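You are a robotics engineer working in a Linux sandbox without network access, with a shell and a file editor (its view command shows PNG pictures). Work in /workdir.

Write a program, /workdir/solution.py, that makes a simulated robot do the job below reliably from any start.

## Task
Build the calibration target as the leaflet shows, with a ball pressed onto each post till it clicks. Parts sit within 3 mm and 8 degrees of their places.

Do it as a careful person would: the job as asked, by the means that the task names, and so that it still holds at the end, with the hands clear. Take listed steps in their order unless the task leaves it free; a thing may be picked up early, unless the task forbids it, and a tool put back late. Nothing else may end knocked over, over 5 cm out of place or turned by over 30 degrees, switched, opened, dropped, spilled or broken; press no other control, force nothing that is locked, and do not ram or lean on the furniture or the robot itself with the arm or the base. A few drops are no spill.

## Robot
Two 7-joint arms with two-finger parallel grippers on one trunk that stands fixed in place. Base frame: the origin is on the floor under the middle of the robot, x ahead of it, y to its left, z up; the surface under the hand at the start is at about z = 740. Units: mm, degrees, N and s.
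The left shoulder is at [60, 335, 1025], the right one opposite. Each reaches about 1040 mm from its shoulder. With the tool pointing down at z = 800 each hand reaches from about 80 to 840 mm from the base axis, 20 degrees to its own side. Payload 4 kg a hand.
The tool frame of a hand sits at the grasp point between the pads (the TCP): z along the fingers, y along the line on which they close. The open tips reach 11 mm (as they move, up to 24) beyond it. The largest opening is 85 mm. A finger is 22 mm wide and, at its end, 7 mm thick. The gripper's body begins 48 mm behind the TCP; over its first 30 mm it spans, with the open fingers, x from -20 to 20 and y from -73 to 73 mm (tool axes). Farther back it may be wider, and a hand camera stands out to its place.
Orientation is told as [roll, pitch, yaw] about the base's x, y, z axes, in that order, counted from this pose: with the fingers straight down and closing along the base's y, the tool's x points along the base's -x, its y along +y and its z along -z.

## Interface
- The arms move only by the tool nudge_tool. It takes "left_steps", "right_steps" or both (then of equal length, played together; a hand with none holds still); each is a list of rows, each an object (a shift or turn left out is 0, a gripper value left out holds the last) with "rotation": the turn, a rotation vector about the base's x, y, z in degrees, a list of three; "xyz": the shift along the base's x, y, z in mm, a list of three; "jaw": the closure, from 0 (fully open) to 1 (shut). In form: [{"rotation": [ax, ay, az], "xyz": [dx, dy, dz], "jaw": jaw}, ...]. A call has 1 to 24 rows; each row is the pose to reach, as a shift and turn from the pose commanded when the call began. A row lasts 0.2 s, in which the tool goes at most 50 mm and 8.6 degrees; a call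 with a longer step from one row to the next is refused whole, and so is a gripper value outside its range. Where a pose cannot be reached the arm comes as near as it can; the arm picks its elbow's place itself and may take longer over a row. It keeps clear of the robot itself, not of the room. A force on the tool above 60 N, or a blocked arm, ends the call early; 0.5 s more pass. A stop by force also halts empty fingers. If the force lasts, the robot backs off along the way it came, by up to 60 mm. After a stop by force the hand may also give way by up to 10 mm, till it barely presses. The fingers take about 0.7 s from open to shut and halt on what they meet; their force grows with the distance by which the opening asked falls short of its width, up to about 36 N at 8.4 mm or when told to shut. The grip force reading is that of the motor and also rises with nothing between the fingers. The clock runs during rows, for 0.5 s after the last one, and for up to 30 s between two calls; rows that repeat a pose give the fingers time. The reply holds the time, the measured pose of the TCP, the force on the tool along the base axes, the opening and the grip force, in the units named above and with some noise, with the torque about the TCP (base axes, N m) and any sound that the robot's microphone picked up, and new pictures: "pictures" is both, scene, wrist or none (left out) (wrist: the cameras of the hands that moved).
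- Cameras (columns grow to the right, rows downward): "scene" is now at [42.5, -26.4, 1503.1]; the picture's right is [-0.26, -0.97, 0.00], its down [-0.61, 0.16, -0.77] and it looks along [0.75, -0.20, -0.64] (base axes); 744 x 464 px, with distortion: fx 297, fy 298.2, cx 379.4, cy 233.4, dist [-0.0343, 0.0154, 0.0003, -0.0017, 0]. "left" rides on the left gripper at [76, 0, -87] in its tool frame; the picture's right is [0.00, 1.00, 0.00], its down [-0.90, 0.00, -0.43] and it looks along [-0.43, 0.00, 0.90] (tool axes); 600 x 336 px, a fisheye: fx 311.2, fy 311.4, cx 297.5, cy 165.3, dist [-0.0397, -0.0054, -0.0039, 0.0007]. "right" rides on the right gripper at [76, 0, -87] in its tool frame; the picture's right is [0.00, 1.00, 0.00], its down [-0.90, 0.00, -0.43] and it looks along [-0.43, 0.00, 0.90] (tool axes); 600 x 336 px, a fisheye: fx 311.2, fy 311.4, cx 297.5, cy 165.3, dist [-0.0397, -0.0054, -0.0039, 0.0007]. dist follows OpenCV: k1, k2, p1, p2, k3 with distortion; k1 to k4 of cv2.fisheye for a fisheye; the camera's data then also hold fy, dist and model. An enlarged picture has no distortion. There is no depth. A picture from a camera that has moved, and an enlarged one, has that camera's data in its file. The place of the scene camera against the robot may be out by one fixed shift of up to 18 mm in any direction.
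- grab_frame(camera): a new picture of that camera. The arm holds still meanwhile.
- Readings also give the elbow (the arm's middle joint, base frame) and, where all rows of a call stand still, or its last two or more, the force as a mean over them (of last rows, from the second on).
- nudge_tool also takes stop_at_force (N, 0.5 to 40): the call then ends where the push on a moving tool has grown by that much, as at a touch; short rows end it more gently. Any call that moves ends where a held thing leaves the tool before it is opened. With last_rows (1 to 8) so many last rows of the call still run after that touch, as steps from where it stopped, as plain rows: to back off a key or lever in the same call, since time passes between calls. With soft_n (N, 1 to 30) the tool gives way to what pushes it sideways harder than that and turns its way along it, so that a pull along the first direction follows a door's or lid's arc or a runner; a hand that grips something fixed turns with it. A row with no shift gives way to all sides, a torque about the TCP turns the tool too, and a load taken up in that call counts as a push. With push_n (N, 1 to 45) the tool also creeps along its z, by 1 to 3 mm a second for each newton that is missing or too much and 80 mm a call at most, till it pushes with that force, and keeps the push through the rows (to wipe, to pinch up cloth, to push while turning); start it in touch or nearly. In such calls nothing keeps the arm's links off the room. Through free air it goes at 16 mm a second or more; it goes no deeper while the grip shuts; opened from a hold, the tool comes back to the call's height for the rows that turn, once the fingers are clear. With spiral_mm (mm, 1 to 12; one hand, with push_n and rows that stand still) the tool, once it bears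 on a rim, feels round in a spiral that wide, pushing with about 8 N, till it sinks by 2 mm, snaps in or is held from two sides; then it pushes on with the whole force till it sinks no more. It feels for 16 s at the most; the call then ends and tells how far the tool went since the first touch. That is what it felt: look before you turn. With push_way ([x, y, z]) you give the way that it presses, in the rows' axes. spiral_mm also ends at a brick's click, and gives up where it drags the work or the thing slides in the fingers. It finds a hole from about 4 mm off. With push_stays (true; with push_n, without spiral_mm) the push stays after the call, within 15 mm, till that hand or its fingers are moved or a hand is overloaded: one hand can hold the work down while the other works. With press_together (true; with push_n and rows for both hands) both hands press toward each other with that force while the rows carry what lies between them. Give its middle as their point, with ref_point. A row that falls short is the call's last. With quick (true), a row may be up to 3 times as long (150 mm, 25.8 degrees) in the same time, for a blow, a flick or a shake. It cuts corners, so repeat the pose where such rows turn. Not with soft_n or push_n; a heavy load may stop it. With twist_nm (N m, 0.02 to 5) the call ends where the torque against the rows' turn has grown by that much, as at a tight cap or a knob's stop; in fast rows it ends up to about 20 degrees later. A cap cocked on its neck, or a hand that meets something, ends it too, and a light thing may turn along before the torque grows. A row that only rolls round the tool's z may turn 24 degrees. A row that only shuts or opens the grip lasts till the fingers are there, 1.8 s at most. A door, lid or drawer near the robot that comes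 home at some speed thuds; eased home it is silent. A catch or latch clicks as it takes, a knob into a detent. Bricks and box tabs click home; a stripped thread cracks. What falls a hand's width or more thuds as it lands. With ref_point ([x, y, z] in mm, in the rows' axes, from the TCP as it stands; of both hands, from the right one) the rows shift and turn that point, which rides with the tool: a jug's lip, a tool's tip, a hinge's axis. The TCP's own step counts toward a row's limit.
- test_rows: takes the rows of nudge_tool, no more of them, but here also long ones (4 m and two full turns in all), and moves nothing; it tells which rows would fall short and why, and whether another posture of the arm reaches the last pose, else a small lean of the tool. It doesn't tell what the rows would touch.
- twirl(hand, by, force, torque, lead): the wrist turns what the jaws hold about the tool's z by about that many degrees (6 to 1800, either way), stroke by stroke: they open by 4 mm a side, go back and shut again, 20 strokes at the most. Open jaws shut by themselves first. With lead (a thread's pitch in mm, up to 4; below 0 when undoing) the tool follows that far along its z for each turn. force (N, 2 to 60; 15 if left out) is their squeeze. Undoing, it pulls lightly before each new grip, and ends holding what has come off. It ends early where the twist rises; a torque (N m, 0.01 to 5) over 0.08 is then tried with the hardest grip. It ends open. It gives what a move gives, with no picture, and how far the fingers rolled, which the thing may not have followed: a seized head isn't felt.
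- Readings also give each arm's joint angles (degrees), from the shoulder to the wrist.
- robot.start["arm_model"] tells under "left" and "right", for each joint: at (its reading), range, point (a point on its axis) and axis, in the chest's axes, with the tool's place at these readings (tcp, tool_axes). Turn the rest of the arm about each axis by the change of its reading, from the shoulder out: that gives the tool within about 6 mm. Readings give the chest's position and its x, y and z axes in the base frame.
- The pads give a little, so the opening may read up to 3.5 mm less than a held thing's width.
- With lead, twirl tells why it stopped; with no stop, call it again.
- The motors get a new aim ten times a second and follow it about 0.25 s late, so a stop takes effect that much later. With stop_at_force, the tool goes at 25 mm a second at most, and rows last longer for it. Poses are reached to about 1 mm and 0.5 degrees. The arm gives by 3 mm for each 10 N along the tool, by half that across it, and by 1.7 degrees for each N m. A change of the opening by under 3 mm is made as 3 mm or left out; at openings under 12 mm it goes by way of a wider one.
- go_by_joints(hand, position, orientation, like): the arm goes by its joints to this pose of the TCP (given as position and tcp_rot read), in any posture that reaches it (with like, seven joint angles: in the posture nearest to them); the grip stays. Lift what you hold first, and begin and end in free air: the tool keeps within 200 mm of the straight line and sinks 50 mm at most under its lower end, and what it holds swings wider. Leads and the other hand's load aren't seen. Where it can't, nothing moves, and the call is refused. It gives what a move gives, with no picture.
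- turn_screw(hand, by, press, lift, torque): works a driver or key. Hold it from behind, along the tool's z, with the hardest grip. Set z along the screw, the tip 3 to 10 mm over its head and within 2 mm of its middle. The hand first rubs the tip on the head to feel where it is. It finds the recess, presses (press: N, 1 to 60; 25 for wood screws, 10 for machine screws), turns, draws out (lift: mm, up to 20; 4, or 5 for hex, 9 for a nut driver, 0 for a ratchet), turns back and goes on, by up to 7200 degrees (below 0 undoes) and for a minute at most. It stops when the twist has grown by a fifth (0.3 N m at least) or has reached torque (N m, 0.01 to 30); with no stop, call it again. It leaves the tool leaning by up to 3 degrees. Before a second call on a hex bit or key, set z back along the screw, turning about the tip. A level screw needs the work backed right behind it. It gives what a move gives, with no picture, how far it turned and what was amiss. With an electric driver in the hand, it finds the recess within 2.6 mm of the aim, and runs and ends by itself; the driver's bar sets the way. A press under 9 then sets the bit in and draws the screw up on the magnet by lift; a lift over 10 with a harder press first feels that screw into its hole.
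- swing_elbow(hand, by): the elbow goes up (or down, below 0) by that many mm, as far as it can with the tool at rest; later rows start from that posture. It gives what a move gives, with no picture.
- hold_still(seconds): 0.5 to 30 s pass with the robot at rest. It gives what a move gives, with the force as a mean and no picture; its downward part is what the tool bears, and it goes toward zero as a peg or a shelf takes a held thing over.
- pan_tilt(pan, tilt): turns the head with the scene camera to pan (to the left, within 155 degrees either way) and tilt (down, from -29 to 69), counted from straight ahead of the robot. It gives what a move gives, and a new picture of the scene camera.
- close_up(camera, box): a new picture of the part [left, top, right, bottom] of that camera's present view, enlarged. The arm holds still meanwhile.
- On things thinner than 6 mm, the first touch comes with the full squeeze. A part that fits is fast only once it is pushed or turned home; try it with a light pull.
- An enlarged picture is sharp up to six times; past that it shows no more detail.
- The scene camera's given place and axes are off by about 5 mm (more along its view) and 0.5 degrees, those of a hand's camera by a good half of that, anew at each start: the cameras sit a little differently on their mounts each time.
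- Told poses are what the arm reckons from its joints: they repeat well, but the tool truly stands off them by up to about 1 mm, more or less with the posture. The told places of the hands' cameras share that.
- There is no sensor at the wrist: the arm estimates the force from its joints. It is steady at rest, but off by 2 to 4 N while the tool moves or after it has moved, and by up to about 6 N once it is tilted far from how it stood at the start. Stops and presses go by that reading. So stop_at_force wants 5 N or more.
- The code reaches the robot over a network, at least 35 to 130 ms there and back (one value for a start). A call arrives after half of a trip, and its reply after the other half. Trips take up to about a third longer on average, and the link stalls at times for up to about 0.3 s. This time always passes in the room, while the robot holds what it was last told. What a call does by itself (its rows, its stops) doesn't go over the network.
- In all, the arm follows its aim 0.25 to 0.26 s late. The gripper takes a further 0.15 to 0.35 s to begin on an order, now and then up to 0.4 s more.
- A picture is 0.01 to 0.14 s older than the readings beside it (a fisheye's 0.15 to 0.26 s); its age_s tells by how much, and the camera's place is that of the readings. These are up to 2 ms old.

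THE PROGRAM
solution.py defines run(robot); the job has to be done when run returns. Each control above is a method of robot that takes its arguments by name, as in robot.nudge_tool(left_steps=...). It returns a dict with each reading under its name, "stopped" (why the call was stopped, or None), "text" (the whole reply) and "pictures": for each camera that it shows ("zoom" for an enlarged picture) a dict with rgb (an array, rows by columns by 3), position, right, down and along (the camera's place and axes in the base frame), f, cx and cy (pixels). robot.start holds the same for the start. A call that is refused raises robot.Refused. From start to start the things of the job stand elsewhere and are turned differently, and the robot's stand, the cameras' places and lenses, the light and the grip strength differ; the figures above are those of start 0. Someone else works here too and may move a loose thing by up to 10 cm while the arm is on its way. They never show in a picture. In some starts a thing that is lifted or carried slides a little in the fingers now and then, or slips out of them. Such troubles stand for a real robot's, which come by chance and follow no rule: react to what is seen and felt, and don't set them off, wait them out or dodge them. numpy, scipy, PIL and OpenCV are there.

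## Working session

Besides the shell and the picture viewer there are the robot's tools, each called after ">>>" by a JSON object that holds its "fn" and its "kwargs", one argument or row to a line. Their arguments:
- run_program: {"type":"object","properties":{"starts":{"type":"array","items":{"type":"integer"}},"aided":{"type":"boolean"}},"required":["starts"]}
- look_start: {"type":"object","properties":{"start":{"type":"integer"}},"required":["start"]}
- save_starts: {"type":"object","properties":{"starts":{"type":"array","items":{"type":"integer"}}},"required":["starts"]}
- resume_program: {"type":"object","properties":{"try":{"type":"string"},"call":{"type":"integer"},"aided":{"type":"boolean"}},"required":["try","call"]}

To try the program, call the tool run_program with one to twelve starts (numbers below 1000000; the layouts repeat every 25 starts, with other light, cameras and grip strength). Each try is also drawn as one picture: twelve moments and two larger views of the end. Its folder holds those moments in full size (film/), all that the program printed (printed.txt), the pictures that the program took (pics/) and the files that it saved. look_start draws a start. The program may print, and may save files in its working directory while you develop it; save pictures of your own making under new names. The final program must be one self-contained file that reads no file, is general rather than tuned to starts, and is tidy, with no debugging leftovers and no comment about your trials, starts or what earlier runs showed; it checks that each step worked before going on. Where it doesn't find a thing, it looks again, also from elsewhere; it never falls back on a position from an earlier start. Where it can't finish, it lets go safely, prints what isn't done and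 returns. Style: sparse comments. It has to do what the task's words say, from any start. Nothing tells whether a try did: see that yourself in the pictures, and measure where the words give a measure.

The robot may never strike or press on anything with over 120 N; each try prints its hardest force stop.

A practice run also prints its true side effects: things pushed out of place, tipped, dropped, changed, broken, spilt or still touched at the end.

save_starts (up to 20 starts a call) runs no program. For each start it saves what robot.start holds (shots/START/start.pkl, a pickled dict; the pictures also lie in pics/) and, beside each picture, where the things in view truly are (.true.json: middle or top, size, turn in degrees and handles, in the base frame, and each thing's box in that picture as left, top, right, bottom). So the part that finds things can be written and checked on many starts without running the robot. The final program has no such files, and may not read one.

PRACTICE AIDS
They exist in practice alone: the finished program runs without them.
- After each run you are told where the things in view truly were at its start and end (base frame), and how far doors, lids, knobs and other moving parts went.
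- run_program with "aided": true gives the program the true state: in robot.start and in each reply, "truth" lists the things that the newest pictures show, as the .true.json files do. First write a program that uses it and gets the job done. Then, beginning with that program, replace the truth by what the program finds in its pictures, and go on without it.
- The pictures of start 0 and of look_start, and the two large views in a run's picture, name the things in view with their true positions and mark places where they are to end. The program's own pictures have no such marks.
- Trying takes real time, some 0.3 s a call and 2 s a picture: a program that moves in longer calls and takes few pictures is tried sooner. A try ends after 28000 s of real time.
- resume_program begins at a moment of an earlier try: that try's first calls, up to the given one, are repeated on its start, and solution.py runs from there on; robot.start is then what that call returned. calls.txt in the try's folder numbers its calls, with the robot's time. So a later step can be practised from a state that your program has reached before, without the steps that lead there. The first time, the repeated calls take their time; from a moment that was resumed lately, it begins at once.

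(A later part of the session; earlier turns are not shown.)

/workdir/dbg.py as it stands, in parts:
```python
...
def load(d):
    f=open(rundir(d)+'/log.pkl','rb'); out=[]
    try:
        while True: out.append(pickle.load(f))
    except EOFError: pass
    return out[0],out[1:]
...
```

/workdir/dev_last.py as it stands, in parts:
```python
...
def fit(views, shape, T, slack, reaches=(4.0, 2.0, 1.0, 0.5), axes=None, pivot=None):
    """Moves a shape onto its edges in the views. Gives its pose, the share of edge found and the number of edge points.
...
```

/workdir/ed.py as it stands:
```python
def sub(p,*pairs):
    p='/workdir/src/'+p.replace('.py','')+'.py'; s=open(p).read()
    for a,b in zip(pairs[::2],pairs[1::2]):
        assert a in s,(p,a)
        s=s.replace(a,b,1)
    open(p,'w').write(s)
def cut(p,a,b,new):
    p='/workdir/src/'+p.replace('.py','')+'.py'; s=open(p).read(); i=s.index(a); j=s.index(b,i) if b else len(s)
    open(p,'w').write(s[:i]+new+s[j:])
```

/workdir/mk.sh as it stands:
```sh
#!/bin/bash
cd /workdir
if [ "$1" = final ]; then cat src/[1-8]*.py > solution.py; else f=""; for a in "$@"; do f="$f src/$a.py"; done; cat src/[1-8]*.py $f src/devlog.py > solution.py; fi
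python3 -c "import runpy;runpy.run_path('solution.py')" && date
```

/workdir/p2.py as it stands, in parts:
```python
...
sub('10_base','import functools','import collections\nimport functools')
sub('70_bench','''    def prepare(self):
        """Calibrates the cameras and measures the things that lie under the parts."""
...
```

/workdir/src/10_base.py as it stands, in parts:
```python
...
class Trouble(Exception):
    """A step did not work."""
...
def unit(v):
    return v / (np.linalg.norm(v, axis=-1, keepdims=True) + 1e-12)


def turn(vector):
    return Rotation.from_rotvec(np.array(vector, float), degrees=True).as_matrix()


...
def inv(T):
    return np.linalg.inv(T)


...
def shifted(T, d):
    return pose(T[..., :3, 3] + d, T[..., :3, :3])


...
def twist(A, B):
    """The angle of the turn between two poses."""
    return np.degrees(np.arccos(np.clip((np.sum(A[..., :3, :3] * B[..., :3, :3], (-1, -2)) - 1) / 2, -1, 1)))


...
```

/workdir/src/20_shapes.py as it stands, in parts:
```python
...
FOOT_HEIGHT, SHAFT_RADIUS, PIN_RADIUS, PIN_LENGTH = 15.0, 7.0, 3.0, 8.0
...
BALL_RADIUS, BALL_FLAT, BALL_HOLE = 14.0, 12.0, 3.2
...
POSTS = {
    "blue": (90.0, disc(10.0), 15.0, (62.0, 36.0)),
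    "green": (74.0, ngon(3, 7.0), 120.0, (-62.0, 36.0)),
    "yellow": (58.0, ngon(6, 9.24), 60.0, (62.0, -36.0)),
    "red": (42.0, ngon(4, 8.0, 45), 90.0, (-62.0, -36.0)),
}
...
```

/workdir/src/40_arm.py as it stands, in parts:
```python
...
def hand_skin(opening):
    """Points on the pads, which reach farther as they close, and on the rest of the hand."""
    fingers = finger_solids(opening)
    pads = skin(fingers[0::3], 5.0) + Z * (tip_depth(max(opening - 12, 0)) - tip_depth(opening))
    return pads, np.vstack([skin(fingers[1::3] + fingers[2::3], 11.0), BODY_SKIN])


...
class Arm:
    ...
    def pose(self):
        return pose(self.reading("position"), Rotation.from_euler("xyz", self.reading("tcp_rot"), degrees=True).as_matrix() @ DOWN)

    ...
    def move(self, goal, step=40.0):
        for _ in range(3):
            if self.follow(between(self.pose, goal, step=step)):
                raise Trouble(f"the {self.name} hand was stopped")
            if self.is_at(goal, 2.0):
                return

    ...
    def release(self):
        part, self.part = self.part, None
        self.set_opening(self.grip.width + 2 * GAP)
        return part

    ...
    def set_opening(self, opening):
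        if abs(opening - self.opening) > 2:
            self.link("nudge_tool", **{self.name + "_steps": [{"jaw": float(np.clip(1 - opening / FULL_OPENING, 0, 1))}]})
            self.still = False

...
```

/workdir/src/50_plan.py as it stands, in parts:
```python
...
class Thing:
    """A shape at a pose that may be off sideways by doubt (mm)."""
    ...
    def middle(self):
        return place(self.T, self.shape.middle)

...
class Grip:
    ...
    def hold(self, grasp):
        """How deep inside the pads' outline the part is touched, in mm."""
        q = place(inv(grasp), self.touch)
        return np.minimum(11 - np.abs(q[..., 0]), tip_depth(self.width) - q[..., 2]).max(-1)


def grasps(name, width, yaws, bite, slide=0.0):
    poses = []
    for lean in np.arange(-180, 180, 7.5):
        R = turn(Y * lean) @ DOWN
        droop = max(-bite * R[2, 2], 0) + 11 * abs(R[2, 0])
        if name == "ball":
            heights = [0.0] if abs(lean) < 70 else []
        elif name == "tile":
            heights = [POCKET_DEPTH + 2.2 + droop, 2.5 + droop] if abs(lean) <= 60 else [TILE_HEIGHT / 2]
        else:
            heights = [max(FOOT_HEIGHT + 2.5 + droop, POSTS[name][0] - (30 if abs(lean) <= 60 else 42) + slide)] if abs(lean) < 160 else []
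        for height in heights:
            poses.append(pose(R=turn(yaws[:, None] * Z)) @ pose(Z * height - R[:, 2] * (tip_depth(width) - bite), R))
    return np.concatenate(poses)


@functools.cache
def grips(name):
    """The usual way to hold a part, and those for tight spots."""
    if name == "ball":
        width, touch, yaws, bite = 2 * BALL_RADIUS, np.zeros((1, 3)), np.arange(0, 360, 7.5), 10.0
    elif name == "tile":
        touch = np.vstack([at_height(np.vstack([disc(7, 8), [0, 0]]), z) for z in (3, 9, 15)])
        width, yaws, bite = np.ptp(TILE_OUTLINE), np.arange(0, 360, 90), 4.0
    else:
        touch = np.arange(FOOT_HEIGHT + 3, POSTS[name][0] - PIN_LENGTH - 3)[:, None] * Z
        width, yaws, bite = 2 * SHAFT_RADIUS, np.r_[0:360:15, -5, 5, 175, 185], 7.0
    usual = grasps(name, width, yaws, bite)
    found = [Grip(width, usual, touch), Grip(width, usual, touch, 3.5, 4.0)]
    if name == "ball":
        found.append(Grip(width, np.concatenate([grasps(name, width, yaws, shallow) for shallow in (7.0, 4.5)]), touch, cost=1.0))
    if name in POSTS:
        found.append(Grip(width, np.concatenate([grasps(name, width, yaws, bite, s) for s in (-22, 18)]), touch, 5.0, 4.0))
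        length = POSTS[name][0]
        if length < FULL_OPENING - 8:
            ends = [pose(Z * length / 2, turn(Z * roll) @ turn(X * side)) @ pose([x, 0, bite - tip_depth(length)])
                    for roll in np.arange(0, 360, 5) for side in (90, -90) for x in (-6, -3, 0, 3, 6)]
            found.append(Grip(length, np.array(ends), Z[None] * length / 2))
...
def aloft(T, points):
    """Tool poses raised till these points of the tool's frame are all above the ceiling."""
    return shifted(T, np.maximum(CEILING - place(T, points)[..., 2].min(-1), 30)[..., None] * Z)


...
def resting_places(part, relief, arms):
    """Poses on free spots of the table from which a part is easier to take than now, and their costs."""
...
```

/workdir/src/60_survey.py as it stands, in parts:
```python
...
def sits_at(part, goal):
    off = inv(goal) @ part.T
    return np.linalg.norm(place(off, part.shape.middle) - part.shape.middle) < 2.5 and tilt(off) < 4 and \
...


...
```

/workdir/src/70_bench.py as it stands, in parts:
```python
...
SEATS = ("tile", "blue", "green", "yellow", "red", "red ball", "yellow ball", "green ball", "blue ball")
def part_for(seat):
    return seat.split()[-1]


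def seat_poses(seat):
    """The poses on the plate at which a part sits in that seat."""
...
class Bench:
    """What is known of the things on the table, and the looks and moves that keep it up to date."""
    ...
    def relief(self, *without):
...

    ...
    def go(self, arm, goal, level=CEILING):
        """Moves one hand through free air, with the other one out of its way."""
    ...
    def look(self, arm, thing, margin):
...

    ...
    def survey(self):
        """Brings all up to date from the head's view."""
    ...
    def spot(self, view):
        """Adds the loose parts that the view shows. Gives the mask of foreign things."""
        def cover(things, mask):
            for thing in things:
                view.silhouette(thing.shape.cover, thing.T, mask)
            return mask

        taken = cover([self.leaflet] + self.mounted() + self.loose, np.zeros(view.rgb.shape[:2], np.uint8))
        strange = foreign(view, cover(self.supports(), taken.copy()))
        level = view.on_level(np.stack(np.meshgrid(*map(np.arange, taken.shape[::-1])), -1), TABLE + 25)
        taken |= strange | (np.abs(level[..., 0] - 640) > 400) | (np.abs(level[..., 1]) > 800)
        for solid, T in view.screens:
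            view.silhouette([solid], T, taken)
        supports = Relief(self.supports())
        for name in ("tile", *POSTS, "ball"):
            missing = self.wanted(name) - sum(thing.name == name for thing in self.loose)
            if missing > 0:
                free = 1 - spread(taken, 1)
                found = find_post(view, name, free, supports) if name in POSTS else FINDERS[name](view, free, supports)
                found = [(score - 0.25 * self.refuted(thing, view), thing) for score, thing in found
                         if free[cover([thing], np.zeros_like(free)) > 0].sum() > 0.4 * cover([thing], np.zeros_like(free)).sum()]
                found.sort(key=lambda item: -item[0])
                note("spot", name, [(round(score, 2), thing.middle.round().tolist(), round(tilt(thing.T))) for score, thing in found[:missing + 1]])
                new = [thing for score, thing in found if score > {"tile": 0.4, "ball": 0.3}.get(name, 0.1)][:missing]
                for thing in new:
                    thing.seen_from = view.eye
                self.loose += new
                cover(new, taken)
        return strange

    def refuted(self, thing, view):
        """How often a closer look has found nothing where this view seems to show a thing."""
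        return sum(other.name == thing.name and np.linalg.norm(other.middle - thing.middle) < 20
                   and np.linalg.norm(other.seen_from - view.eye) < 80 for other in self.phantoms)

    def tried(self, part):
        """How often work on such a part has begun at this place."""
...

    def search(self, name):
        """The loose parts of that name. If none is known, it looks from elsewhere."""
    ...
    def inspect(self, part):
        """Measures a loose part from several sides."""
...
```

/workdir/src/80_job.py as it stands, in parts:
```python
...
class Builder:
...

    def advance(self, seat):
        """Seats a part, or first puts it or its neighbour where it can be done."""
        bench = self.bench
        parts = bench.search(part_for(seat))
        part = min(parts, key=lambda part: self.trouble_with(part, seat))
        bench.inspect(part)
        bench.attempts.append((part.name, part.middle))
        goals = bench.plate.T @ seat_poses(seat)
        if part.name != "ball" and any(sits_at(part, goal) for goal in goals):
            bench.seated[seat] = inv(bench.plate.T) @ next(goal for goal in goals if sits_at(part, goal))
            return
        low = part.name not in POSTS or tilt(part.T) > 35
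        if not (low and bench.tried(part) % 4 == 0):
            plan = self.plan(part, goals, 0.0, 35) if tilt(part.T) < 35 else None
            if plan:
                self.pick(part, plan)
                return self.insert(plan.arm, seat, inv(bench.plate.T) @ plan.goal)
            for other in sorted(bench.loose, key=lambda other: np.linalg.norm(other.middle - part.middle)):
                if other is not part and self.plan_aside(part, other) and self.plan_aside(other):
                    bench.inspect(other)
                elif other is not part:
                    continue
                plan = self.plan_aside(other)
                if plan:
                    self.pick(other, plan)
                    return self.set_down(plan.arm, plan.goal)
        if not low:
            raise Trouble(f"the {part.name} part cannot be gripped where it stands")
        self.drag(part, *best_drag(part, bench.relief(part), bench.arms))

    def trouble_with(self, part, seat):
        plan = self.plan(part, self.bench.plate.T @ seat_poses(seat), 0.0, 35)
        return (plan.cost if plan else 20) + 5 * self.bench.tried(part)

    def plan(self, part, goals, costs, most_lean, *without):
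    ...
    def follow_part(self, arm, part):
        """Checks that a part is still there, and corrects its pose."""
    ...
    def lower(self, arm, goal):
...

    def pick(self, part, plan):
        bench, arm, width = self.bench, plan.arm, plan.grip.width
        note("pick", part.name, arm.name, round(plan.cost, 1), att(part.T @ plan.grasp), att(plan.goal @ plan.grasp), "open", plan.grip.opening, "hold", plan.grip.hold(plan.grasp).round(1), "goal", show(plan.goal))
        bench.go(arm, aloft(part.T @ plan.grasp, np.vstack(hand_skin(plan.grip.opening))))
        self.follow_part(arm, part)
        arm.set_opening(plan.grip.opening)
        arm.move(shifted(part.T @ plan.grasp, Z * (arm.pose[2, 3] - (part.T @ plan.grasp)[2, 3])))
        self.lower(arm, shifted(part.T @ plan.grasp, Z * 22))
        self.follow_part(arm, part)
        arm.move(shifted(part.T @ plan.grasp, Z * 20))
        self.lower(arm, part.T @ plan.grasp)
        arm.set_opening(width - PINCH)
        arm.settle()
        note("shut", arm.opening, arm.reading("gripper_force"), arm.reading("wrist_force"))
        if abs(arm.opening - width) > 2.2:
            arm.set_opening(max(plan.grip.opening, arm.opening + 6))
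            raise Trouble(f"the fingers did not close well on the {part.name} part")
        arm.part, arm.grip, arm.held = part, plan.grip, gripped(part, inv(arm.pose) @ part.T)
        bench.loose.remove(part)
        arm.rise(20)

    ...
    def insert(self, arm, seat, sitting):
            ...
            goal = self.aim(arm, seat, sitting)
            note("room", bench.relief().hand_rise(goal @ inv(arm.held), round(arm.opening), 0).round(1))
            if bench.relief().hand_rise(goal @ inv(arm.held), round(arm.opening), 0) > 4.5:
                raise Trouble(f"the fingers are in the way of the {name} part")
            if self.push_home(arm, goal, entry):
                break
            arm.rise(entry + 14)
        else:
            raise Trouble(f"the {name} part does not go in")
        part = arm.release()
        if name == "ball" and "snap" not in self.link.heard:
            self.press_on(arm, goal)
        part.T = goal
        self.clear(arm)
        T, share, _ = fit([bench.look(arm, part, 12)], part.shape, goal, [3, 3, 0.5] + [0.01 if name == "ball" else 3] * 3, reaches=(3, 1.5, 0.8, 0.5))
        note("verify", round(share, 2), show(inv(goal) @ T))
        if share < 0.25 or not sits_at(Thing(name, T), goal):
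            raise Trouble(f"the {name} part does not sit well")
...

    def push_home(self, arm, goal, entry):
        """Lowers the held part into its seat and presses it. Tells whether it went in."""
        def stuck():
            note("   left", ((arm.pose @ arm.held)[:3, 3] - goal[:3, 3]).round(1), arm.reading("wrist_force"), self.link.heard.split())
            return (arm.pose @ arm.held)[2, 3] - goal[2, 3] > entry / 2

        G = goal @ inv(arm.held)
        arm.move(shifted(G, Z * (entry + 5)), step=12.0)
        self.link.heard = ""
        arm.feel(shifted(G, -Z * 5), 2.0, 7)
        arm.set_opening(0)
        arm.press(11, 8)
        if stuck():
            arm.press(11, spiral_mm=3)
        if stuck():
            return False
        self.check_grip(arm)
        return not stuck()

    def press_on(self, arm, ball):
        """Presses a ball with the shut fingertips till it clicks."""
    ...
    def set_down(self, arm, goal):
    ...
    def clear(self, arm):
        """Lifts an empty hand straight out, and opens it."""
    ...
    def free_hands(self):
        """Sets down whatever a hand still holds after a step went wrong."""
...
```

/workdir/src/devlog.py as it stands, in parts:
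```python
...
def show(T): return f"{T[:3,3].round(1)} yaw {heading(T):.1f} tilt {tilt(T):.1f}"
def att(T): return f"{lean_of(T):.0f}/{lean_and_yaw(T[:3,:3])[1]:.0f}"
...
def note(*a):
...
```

View /workdir/pics/m.png

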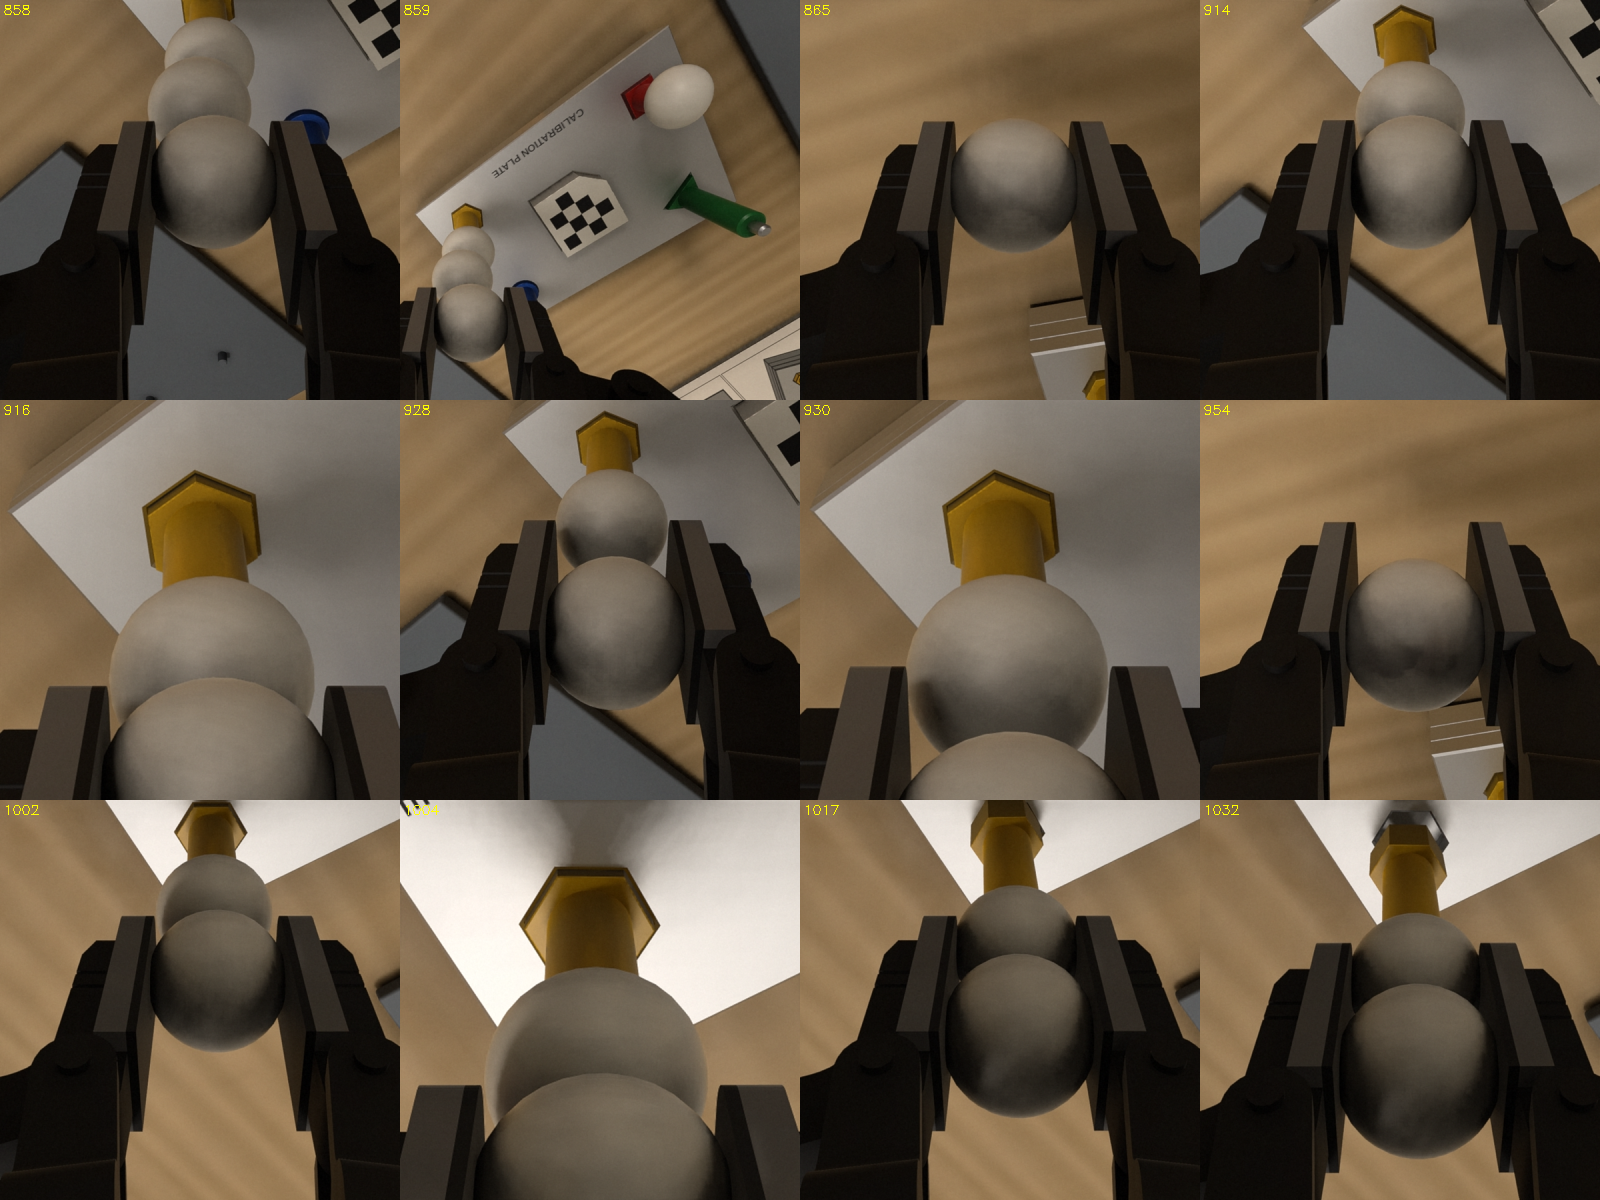

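```bash
cd /workdir && cat src/e5.py; python3 - <<'E'
import json
t=json.load(open('/workdir/shots/2/pics/000_scene.true.json'))
for x in t['things']:
    if 'ball' in x['name']: print(x)
E
grep -h "room" runs/022_*/notes.txt | awk '{print $3}' | sort -n | tail -15 | tr '\n' ' '
```

```text
def run(robot):
    bench=Bench(robot); B=Builder(bench)
    for name,sh in (('green',None),('green',[0,50,0]),('green',[-40,0,0]),('ball',[-30,0,0]),('tile',[-30,0,0]),('green',[30,30,0])):
        try:
            B.free_hands(); bench.survey()
            part=min([t for t in bench.loose if t.name==name],key=lambda t:t.middle[2]+t.middle[0]/100)
            bench.inspect(part); a=part.middle
            arm,touch,shift=best_drag(part,bench.relief(part),bench.arms)
            if sh: shift=np.array(sh,float)
            B.drag(part,arm,touch,shift)
            bench.survey()
            part=min([t for t in bench.loose if t.name==name],key=lambda t:np.linalg.norm(t.middle-a))
            note('RESULT',name,shift,(part.middle-a).round(),show(part.T))
        except Trouble as e:
            note('TROUBLE',e)
{'name': 'white gauge ball', 'centre': [586.0, -163.0, 753.0], 'size': [28.0, 28.0, 26.0], 'yaw': -140.0, 'tilt': 134, 'foot_top_z': [730.0, 776.0], 'box': [418, 248, 429, 260]}
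{'name': 'white gauge ball', 'centre': [728.0, -341.0, 762.0], 'size': [28.0, 28.0, 26.0], 'yaw': 9.0, 'tilt': 0, 'foot_top_z': [749.0, 775.0], 'box': [478, 198, 488, 209]}
{'name': 'white gauge ball', 'centre': [526.0, -132.0, 753.0], 'size': [28.0, 28.0, 26.0], 'yaw': -78.0, 'tilt': 0, 'foot_top_z': [740.0, 766.0], 'box': [409, 270, 421, 283]}
{'name': 'white gauge ball', 'centre': [724.0, -240.0, 762.0], 'size': [28.0, 28.0, 26.0], 'yaw': -36.0, 'tilt': 0, 'foot_top_z': [749.0, 775.0], 'box': [439, 202, 451, 212]}
{'name': 'ball board', 'centre': [622.0, -326.0, 747.0], 'size': [220.0, 220.0, 15.0], 'yaw': -91.0, 'tilt': 0, 'foot_top_z': [740.0, 755.0], 'box': [435, 205, 544, 280]}
-7.5 -6.9 -6.1 -4.8 -4.3 -4.0 -3.9 -3.4 -3.2 -2.1 0.1 0.7 0.7 1.3 1.5 
```

```bash
cd /workdir && python3 - <<'E'
exec(open('ed.py').read())
sub('70_bench','''                found = [(score - 0.25 * self.refuted(thing, view), thing) for score, thing in found
''','''                found = [(score, self.perched(thing, view)) for score, thing in found]
                found = [(score - 0.25 * self.refuted(thing, view), thing) for score, thing in found
''','''    def refuted(self, thing, view):''','''    def perched(self, thing, view):
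        """A ball that is seen in line with the pin of a bare post is taken to have dropped onto it."""
        for seat in SEATS:
            if thing.name == part_for(seat) == "ball" and seat not in self.seated and seat.split()[0] in self.seated:
                ball = Thing("ball", shifted(self.plate.T @ seat_poses(seat)[0], Z * PIN_LENGTH / 2), 3.0)
                if np.linalg.norm(np.cross(ball.middle - view.eye, unit(thing.middle - view.eye))) < 7 and not self.refuted(ball, view):
                    return ball
        return thing

    def refuted(self, thing, view):''')
cut('80_job','''    def advance(self, seat):''','''        low = part.name not in POSTS''','''    def advance(self, seat):
        """Seats a part, or first puts it or its neighbour where it can be done."""
        bench = self.bench
        parts = bench.search(part_for(seat))
        part = min(parts, key=lambda part: self.trouble_with(part, seat))
        bench.inspect(part)
        bench.attempts.append((part.name, part.middle))
        goals = bench.plate.T @ seat_poses(seat)
        if part.name != "ball" and any(sits_at(part, goal) for goal in goals):
            bench.seated[seat] = inv(bench.plate.T) @ next(goal for goal in goals if sits_at(part, goal))
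            return
        if part.name == "ball" and np.linalg.norm(part.middle - goals[0, :3, 3] - Z) < PIN_LENGTH / 2:
            return self.press_perched(part, seat)
''')
sub('80_job','''        plan = self.plan(part, self.bench.plate.T @ seat_poses(seat), 0.0, 35)
        return (plan.cost if plan else 20) + 5 * self.bench.tried(part)
''','''        goals = self.bench.plate.T @ seat_poses(seat)
        if np.linalg.norm(part.middle - goals[0, :3, 3]) < BALL_RADIUS:
            return 0
        plan = self.plan(part, goals, 0.0, 35)
        return (plan.cost if plan else 20) + 5 * self.bench.tried(part)
''')
cut('80_job','''    def pick(self, part, plan):''','''        arm.move(shifted(part.T @ plan.grasp, Z * 20))''','''    def approach(self, part, plan):
        """Brings the open fingers to just above their grasp."""
        arm = plan.arm
        note("pick", part.name, arm.name, round(plan.cost, 1), att(part.T @ plan.grasp), att(plan.goal @ plan.grasp), "open", plan.grip.opening, "hold", plan.grip.hold(plan.grasp).round(1), "goal", show(plan.goal))
        self.bench.go(arm, aloft(part.T @ plan.grasp, np.vstack(hand_skin(plan.grip.opening))))
        self.follow_part(arm, part)
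        arm.set_opening(plan.grip.opening)
        arm.move(shifted(part.T @ plan.grasp, Z * (arm.pose[2, 3] - (part.T @ plan.grasp)[2, 3])))
        self.lower(arm, shifted(part.T @ plan.grasp, Z * 22))
        self.follow_part(arm, part)

    def pick(self, part, plan):
        bench, arm, width = self.bench, plan.arm, plan.grip.width
        self.approach(part, plan)
''')
cut('80_job','''        else:
            raise Trouble(f"the {name} part does not go in")''','''    def push_home''','''        else:
            if name == "ball":
                # It may have lain a little askew, which does not show: it is put down tipped right over, to be looked at again.
                arm.held = pose(arm.held[:3, 3], turn(Y * np.copysign(55, -arm.held[0, 2])) @ arm.held[:3, :3])
            raise Trouble(f"the {name} part does not go in")
        self.finish(arm, arm.release(), seat, goal)

    def press_perched(self, ball, seat):
        """Presses home a ball that has dropped onto its pin."""
        ball.T = pose(ball.middle)
        plan = self.plan(ball, ball.T[None], 0.0, 35)
        if not plan:
            raise Trouble("no hand can press the ball there")
        self.approach(ball, plan)
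        self.bench.loose.remove(ball)
        self.link.heard = ""
        self.finish(plan.arm, ball, seat, self.bench.plate.T @ seat_poses(seat)[0])

    def finish(self, arm, part, seat, goal):
        """Makes a ball click, draws the hand back and checks that the part sits well."""
        bench, name = self.bench, part.name
        if name == "ball" and "snap" not in self.link.heard:
            self.press_on(arm, goal)
        part.T = goal
        self.clear(arm)
        T, share, _ = fit([bench.look(arm, part, 12)], part.shape, goal, [3, 3, 0.5] + [0.01 if name == "ball" else 3] * 3, reaches=(3, 1.5, 0.8, 0.5))
        note("verify", round(share, 2), show(inv(goal) @ T))
        if share < 0.25 or not sits_at(Thing(name, T), goal):
            raise Trouble(f"the {name} part does not sit well")
        bench.seated[seat] = min(seat_poses(seat), key=lambda sitting: twist(bench.plate.T @ sitting, goal))

''')
sub('80_job','''            return (arm.pose @ arm.held)[2, 3] - goal[2, 3] > entry / 2''','''            return (arm.pose @ arm.held)[2, 3] - goal[2, 3] > entry / 2 and "snap" not in self.link.heard''')
E
cat > src/e7.py <<'E'


def _truth(bench,p):
    ts=[t for t in bench.link.readings.get('truth',[]) if 'gauge ball' in t['name']] if isinstance(bench.link.readings.get('truth'),list) else [t for t in bench.link.readings.get('truth',{}).get('things',[]) if 'gauge ball' in t['name']]
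    return min(ts,key=lambda t:np.linalg.norm(np.array(t['centre'])-p),default=None)
_insp=Bench.inspect
def _i(self,part):
    try: _insp(self,part)
    finally:
        if part.name=='ball':
            try:
                t=_truth(self,part.middle); note('TRUE',t and (t['centre'],t['tilt'],t['yaw']))
            except Exception as e: note('TRUE?',repr(e),str(self.link.readings.get('truth'))[:300])
Bench.inspect=_i
_ph=Builder.push_home
_dropped=[0]
def _h(self,arm,goal,entry):
    if arm.part.name=='ball' and _dropped[0] in (0,2):
        _dropped[0]+=1
        note('INJECT drop over post')
        arm.move(shifted(goal@inv(arm.held),Z*(entry+(5 if _dropped[0]==1 else 14))),step=12.0)
        arm.set_opening(arm.grip.width+5); self.link('hold_still',seconds=1.0)
        raise Trouble(f"the {arm.release().name} part was dropped on purpose")
    if arm.part.name=='ball': _dropped[0]+=1
    return _ph(self,arm,goal,entry)
Builder.push_home=_h
_build=Builder.build
def _b(self):
    bench=self.bench; done=[]
    rng=np.random.default_rng(1)
    for th in (34,39,44,49):
        try:
            self.free_hands(); bench.survey()
            part=max([t for t in bench.loose if t.name=='ball'],key=lambda t:min([np.linalg.norm(t.middle-d) for d in done]+[100])-t.middle[0]/100)
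            bench.inspect(part)
            goals,costs=resting_places(Thing('ball',pose(part.middle+[0,0,500])),bench.relief(part),bench.arms)
            goals=shifted(goals@pose(R=turn(Y*th)),Z*2); costs=costs+3*rng.random(len(costs))
            plan=self.plan(part,goals,costs,62)
            if not plan: note('no plan'); continue
            self.pick(part,plan); self.set_down(plan.arm,plan.goal); done.append(plan.goal[:3,3])
            note('TIPPED',th,plan.goal[:3,2].round(2))
            bench.inspect(part)
        except Trouble as e: note('TROUBLE',e)
    _build(self)
Builder.build=_b
E
./mk.sh e7
```

```text
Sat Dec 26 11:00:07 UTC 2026
```

```bash
cd /workdir && sed -i 's/np.copysign(55, -arm.held\[0, 2\])/np.copysign(55, arm.held[0, 2])/' src/80_job.py && ./mk.sh e7
```

```text
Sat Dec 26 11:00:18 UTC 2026
```

>>> {"fn": "run_program", "kwargs": {
  "starts": [0,5,14],
  "aided": true
}}

```text
start 0: the program ran to its end; ended at 1793 s after 1119 calls; force stops 0; side effects: none; picture: runs/023_start0/film.png
truly, at the start (base frame, mm): socket plate middle [624.0, 38.0, 751.0], turned -103.0 degrees; red post middle [623.0, 315.0, 770.0], turned -90.0 degrees; yellow post middle [779.0, -48.0, 769.0], turned 176.0 degrees; green post middle [818.0, 264.0, 777.0], turned 60.0 degrees; blue post middle [718.0, 215.0, 794.0], turned -90.0 degrees; chequered tile middle [679.0, -368.0, 758.0], turned -35.0 degrees; white gauge ball middle [506.0, -106.0, 753.0], turned 27.0 degrees; white gauge ball middle [605.0, -478.0, 753.0], turned -14.0 degrees; white gauge ball middle [541.0, -302.0, 762.0], turned -118.0 degrees; white gauge ball middle [622.0, -115.0, 753.0], turned -110.0 degrees; post board middle [668.0, 265.0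, 748.0], turned -90.0 degrees; ball board middle [629.0, -283.0, 747.0], turned -93.0 degrees
truly, at the end (base frame, mm): socket plate middle [624.0, 38.0, 751.0], turned -103.0 degrees; red post middle [602.0, 106.0, 771.0], turned -103.0 degrees; yellow post middle [575.0, -15.0, 779.0], turned -161.0 degrees; green post middle [676.0, 91.0, 787.0], turned 17.0 degrees; blue post middle [645.0, -31.0, 795.0], turned -111.0 degrees; chequered tile middle [624.0, 38.0, 765.0], turned -103.0 degrees; white gauge ball middle [575.0, -15.0, 813.0], turned -157.0 degrees; white gauge ball middle [673.0, 90.0, 829.0], turned -151.0 degrees; white gauge ball middle [602.0, 106.0, 797.0], turned -92.0 degrees; white gauge ball middle [645.0, -31.0, 845.0], turned -165.0 degrees; green hose plug middle [406.0, 692.0, 756.0], turned 0.0 degrees; red hose plug middle [447.0, 692.0, 756.0], turned 0.0 degrees
Trying again: the tile part slipped out of the right hand.
Trying again: the ball part was dropped on purpose.
Trying again: the ball part slipped out of the right hand.
Trying again: the ball part was dropped on purpose.
The calibration target is built.

start 5: the program ran to its end; ended at 2207 s after 1283 calls; force stops 0; side effects: none; picture: runs/023_start5/film.png
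truly, at the start (base frame, mm): socket plate middle [625.0, 132.0, 751.0], turned -100.0 degrees; red post middle [623.0, 415.0, 770.0], turned -90.0 degrees; yellow post middle [764.0, 316.0, 778.0], turned -42.0 degrees; green post middle [496.0, 397.0, 777.0], turned 95.0 degrees; blue post middle [718.0, 315.0, 794.0], turned -90.0 degrees; chequered tile middle [758.0, -262.0, 758.0], turned -112.0 degrees; white gauge ball middle [691.0, -275.0, 762.0], turned 81.0 degrees; white gauge ball middle [719.0, -101.0, 762.0], turned -27.0 degrees; white gauge ball middle [538.0, -199.0, 753.0], turned 128.0 degrees; white gauge ball middle [724.0, 3.0, 753.0], turned 10.0 degrees; ball board middle [673.0, -181.0, 747.0], turned -92.0 degrees; post board middle [668.0, 365.0, 748.0], turned -90.0 degrees; calibration leaflet middle [917.0, 68.0, 873.0], turned -94.0 degrees
truly, at the end (base frame, mm): socket plate middle [625.0, 132.0, 751.0], turned -100.0 degrees; red post middle [601.0, 199.0, 771.0], turned -101.0 degrees; yellow post middle [578.0, 77.0, 779.0], turned -100.0 degrees; green post middle [669.0, 189.0, 787.0], turned 140.0 degrees; blue post middle [649.0, 64.0, 795.0], turned -110.0 degrees; chequered tile middle [626.0, 132.0, 765.0], turned -101.0 degrees; white gauge ball middle [649.0, 64.0, 845.0], turned -54.0 degrees; white gauge ball middle [672.0, 187.0, 829.0], turned -40.0 degrees; white gauge ball middle [601.0, 199.0, 797.0], turned 58.0 degrees; white gauge ball middle [578.0, 77.0, 813.0], turned 94.0 degrees; green hose plug middle [406.0, 792.0, 756.0], turned 0.0 degrees; red hose plug middle [447.0, 792.0, 756.0], turned 0.0 degrees
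Trying again: the ball part was dropped on purpose.
Trying again: the ball part was dropped on purpose.
Trying again: the ball part does not go in.
The calibration target is built.

start 14: the program ran to its end; ended at 2265 s after 1332 calls; force stops 0; side effects: none; picture: runs/023_start14/film.png
truly, at the start (base frame, mm): socket plate middle [611.0, -13.0, 751.0], turned -99.0 degrees; red post middle [592.0, 277.0, 770.0], turned -90.0 degrees; yellow post middle [709.0, 142.0, 778.0], turned 172.0 degrees; green post middle [792.0, 161.0, 777.0], turned -22.0 degrees; blue post middle [687.0, 177.0, 794.0], turned -90.0 degrees; chequered tile middle [697.0, -375.0, 758.0], turned -97.0 degrees; white gauge ball middle [645.0, -189.0, 762.0], turned -87.0 degrees; white gauge ball middle [460.0, -94.0, 753.0], turned -9.0 degrees; white gauge ball middle [769.0, 67.0, 753.0], turned -153.0 degrees; white gauge ball middle [767.0, -248.0, 762.0], turned 143.0 degrees; post board middle [637.0, 227.0, 748.0], turned -90.0 degrees; ball board middle [675.0, -287.0, 747.0], turned -93.0 degrees
truly, at the end (base frame, mm): socket plate middle [611.0, -13.0, 751.0], turned -99.0 degrees; red post middle [584.0, 53.0, 771.0], turned -99.0 degrees; yellow post middle [566.0, -69.0, 779.0], turned 141.0 degrees; green post middle [659.0, 44.0, 787.0], turned 21.0 degrees; blue post middle [637.0, -80.0, 795.0], turned -114.0 degrees; chequered tile middle [611.0, -13.0, 765.0], turned -99.0 degrees; white gauge ball middle [655.0, 43.0, 829.0], turned -11.0 degrees; white gauge ball middle [566.0, -69.0, 813.0], turned 105.0 degrees; white gauge ball middle [584.0, 53.0, 797.0], turned -136.0 degrees; white gauge ball middle [637.0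, -80.0, 845.0], turned 39.0 degrees; green hose plug middle [406.0, 692.0, 756.0], turned 0.0 degrees; red hose plug middle [447.0, 692.0, 756.0], turned 0.0 degrees
Trying again: the ball part was dropped on purpose.
Trying again: the ball part was dropped on purpose.
Trying again: the ball part does not go in.
Trying again: the ball part does not go in.
The calibration target is built.
```

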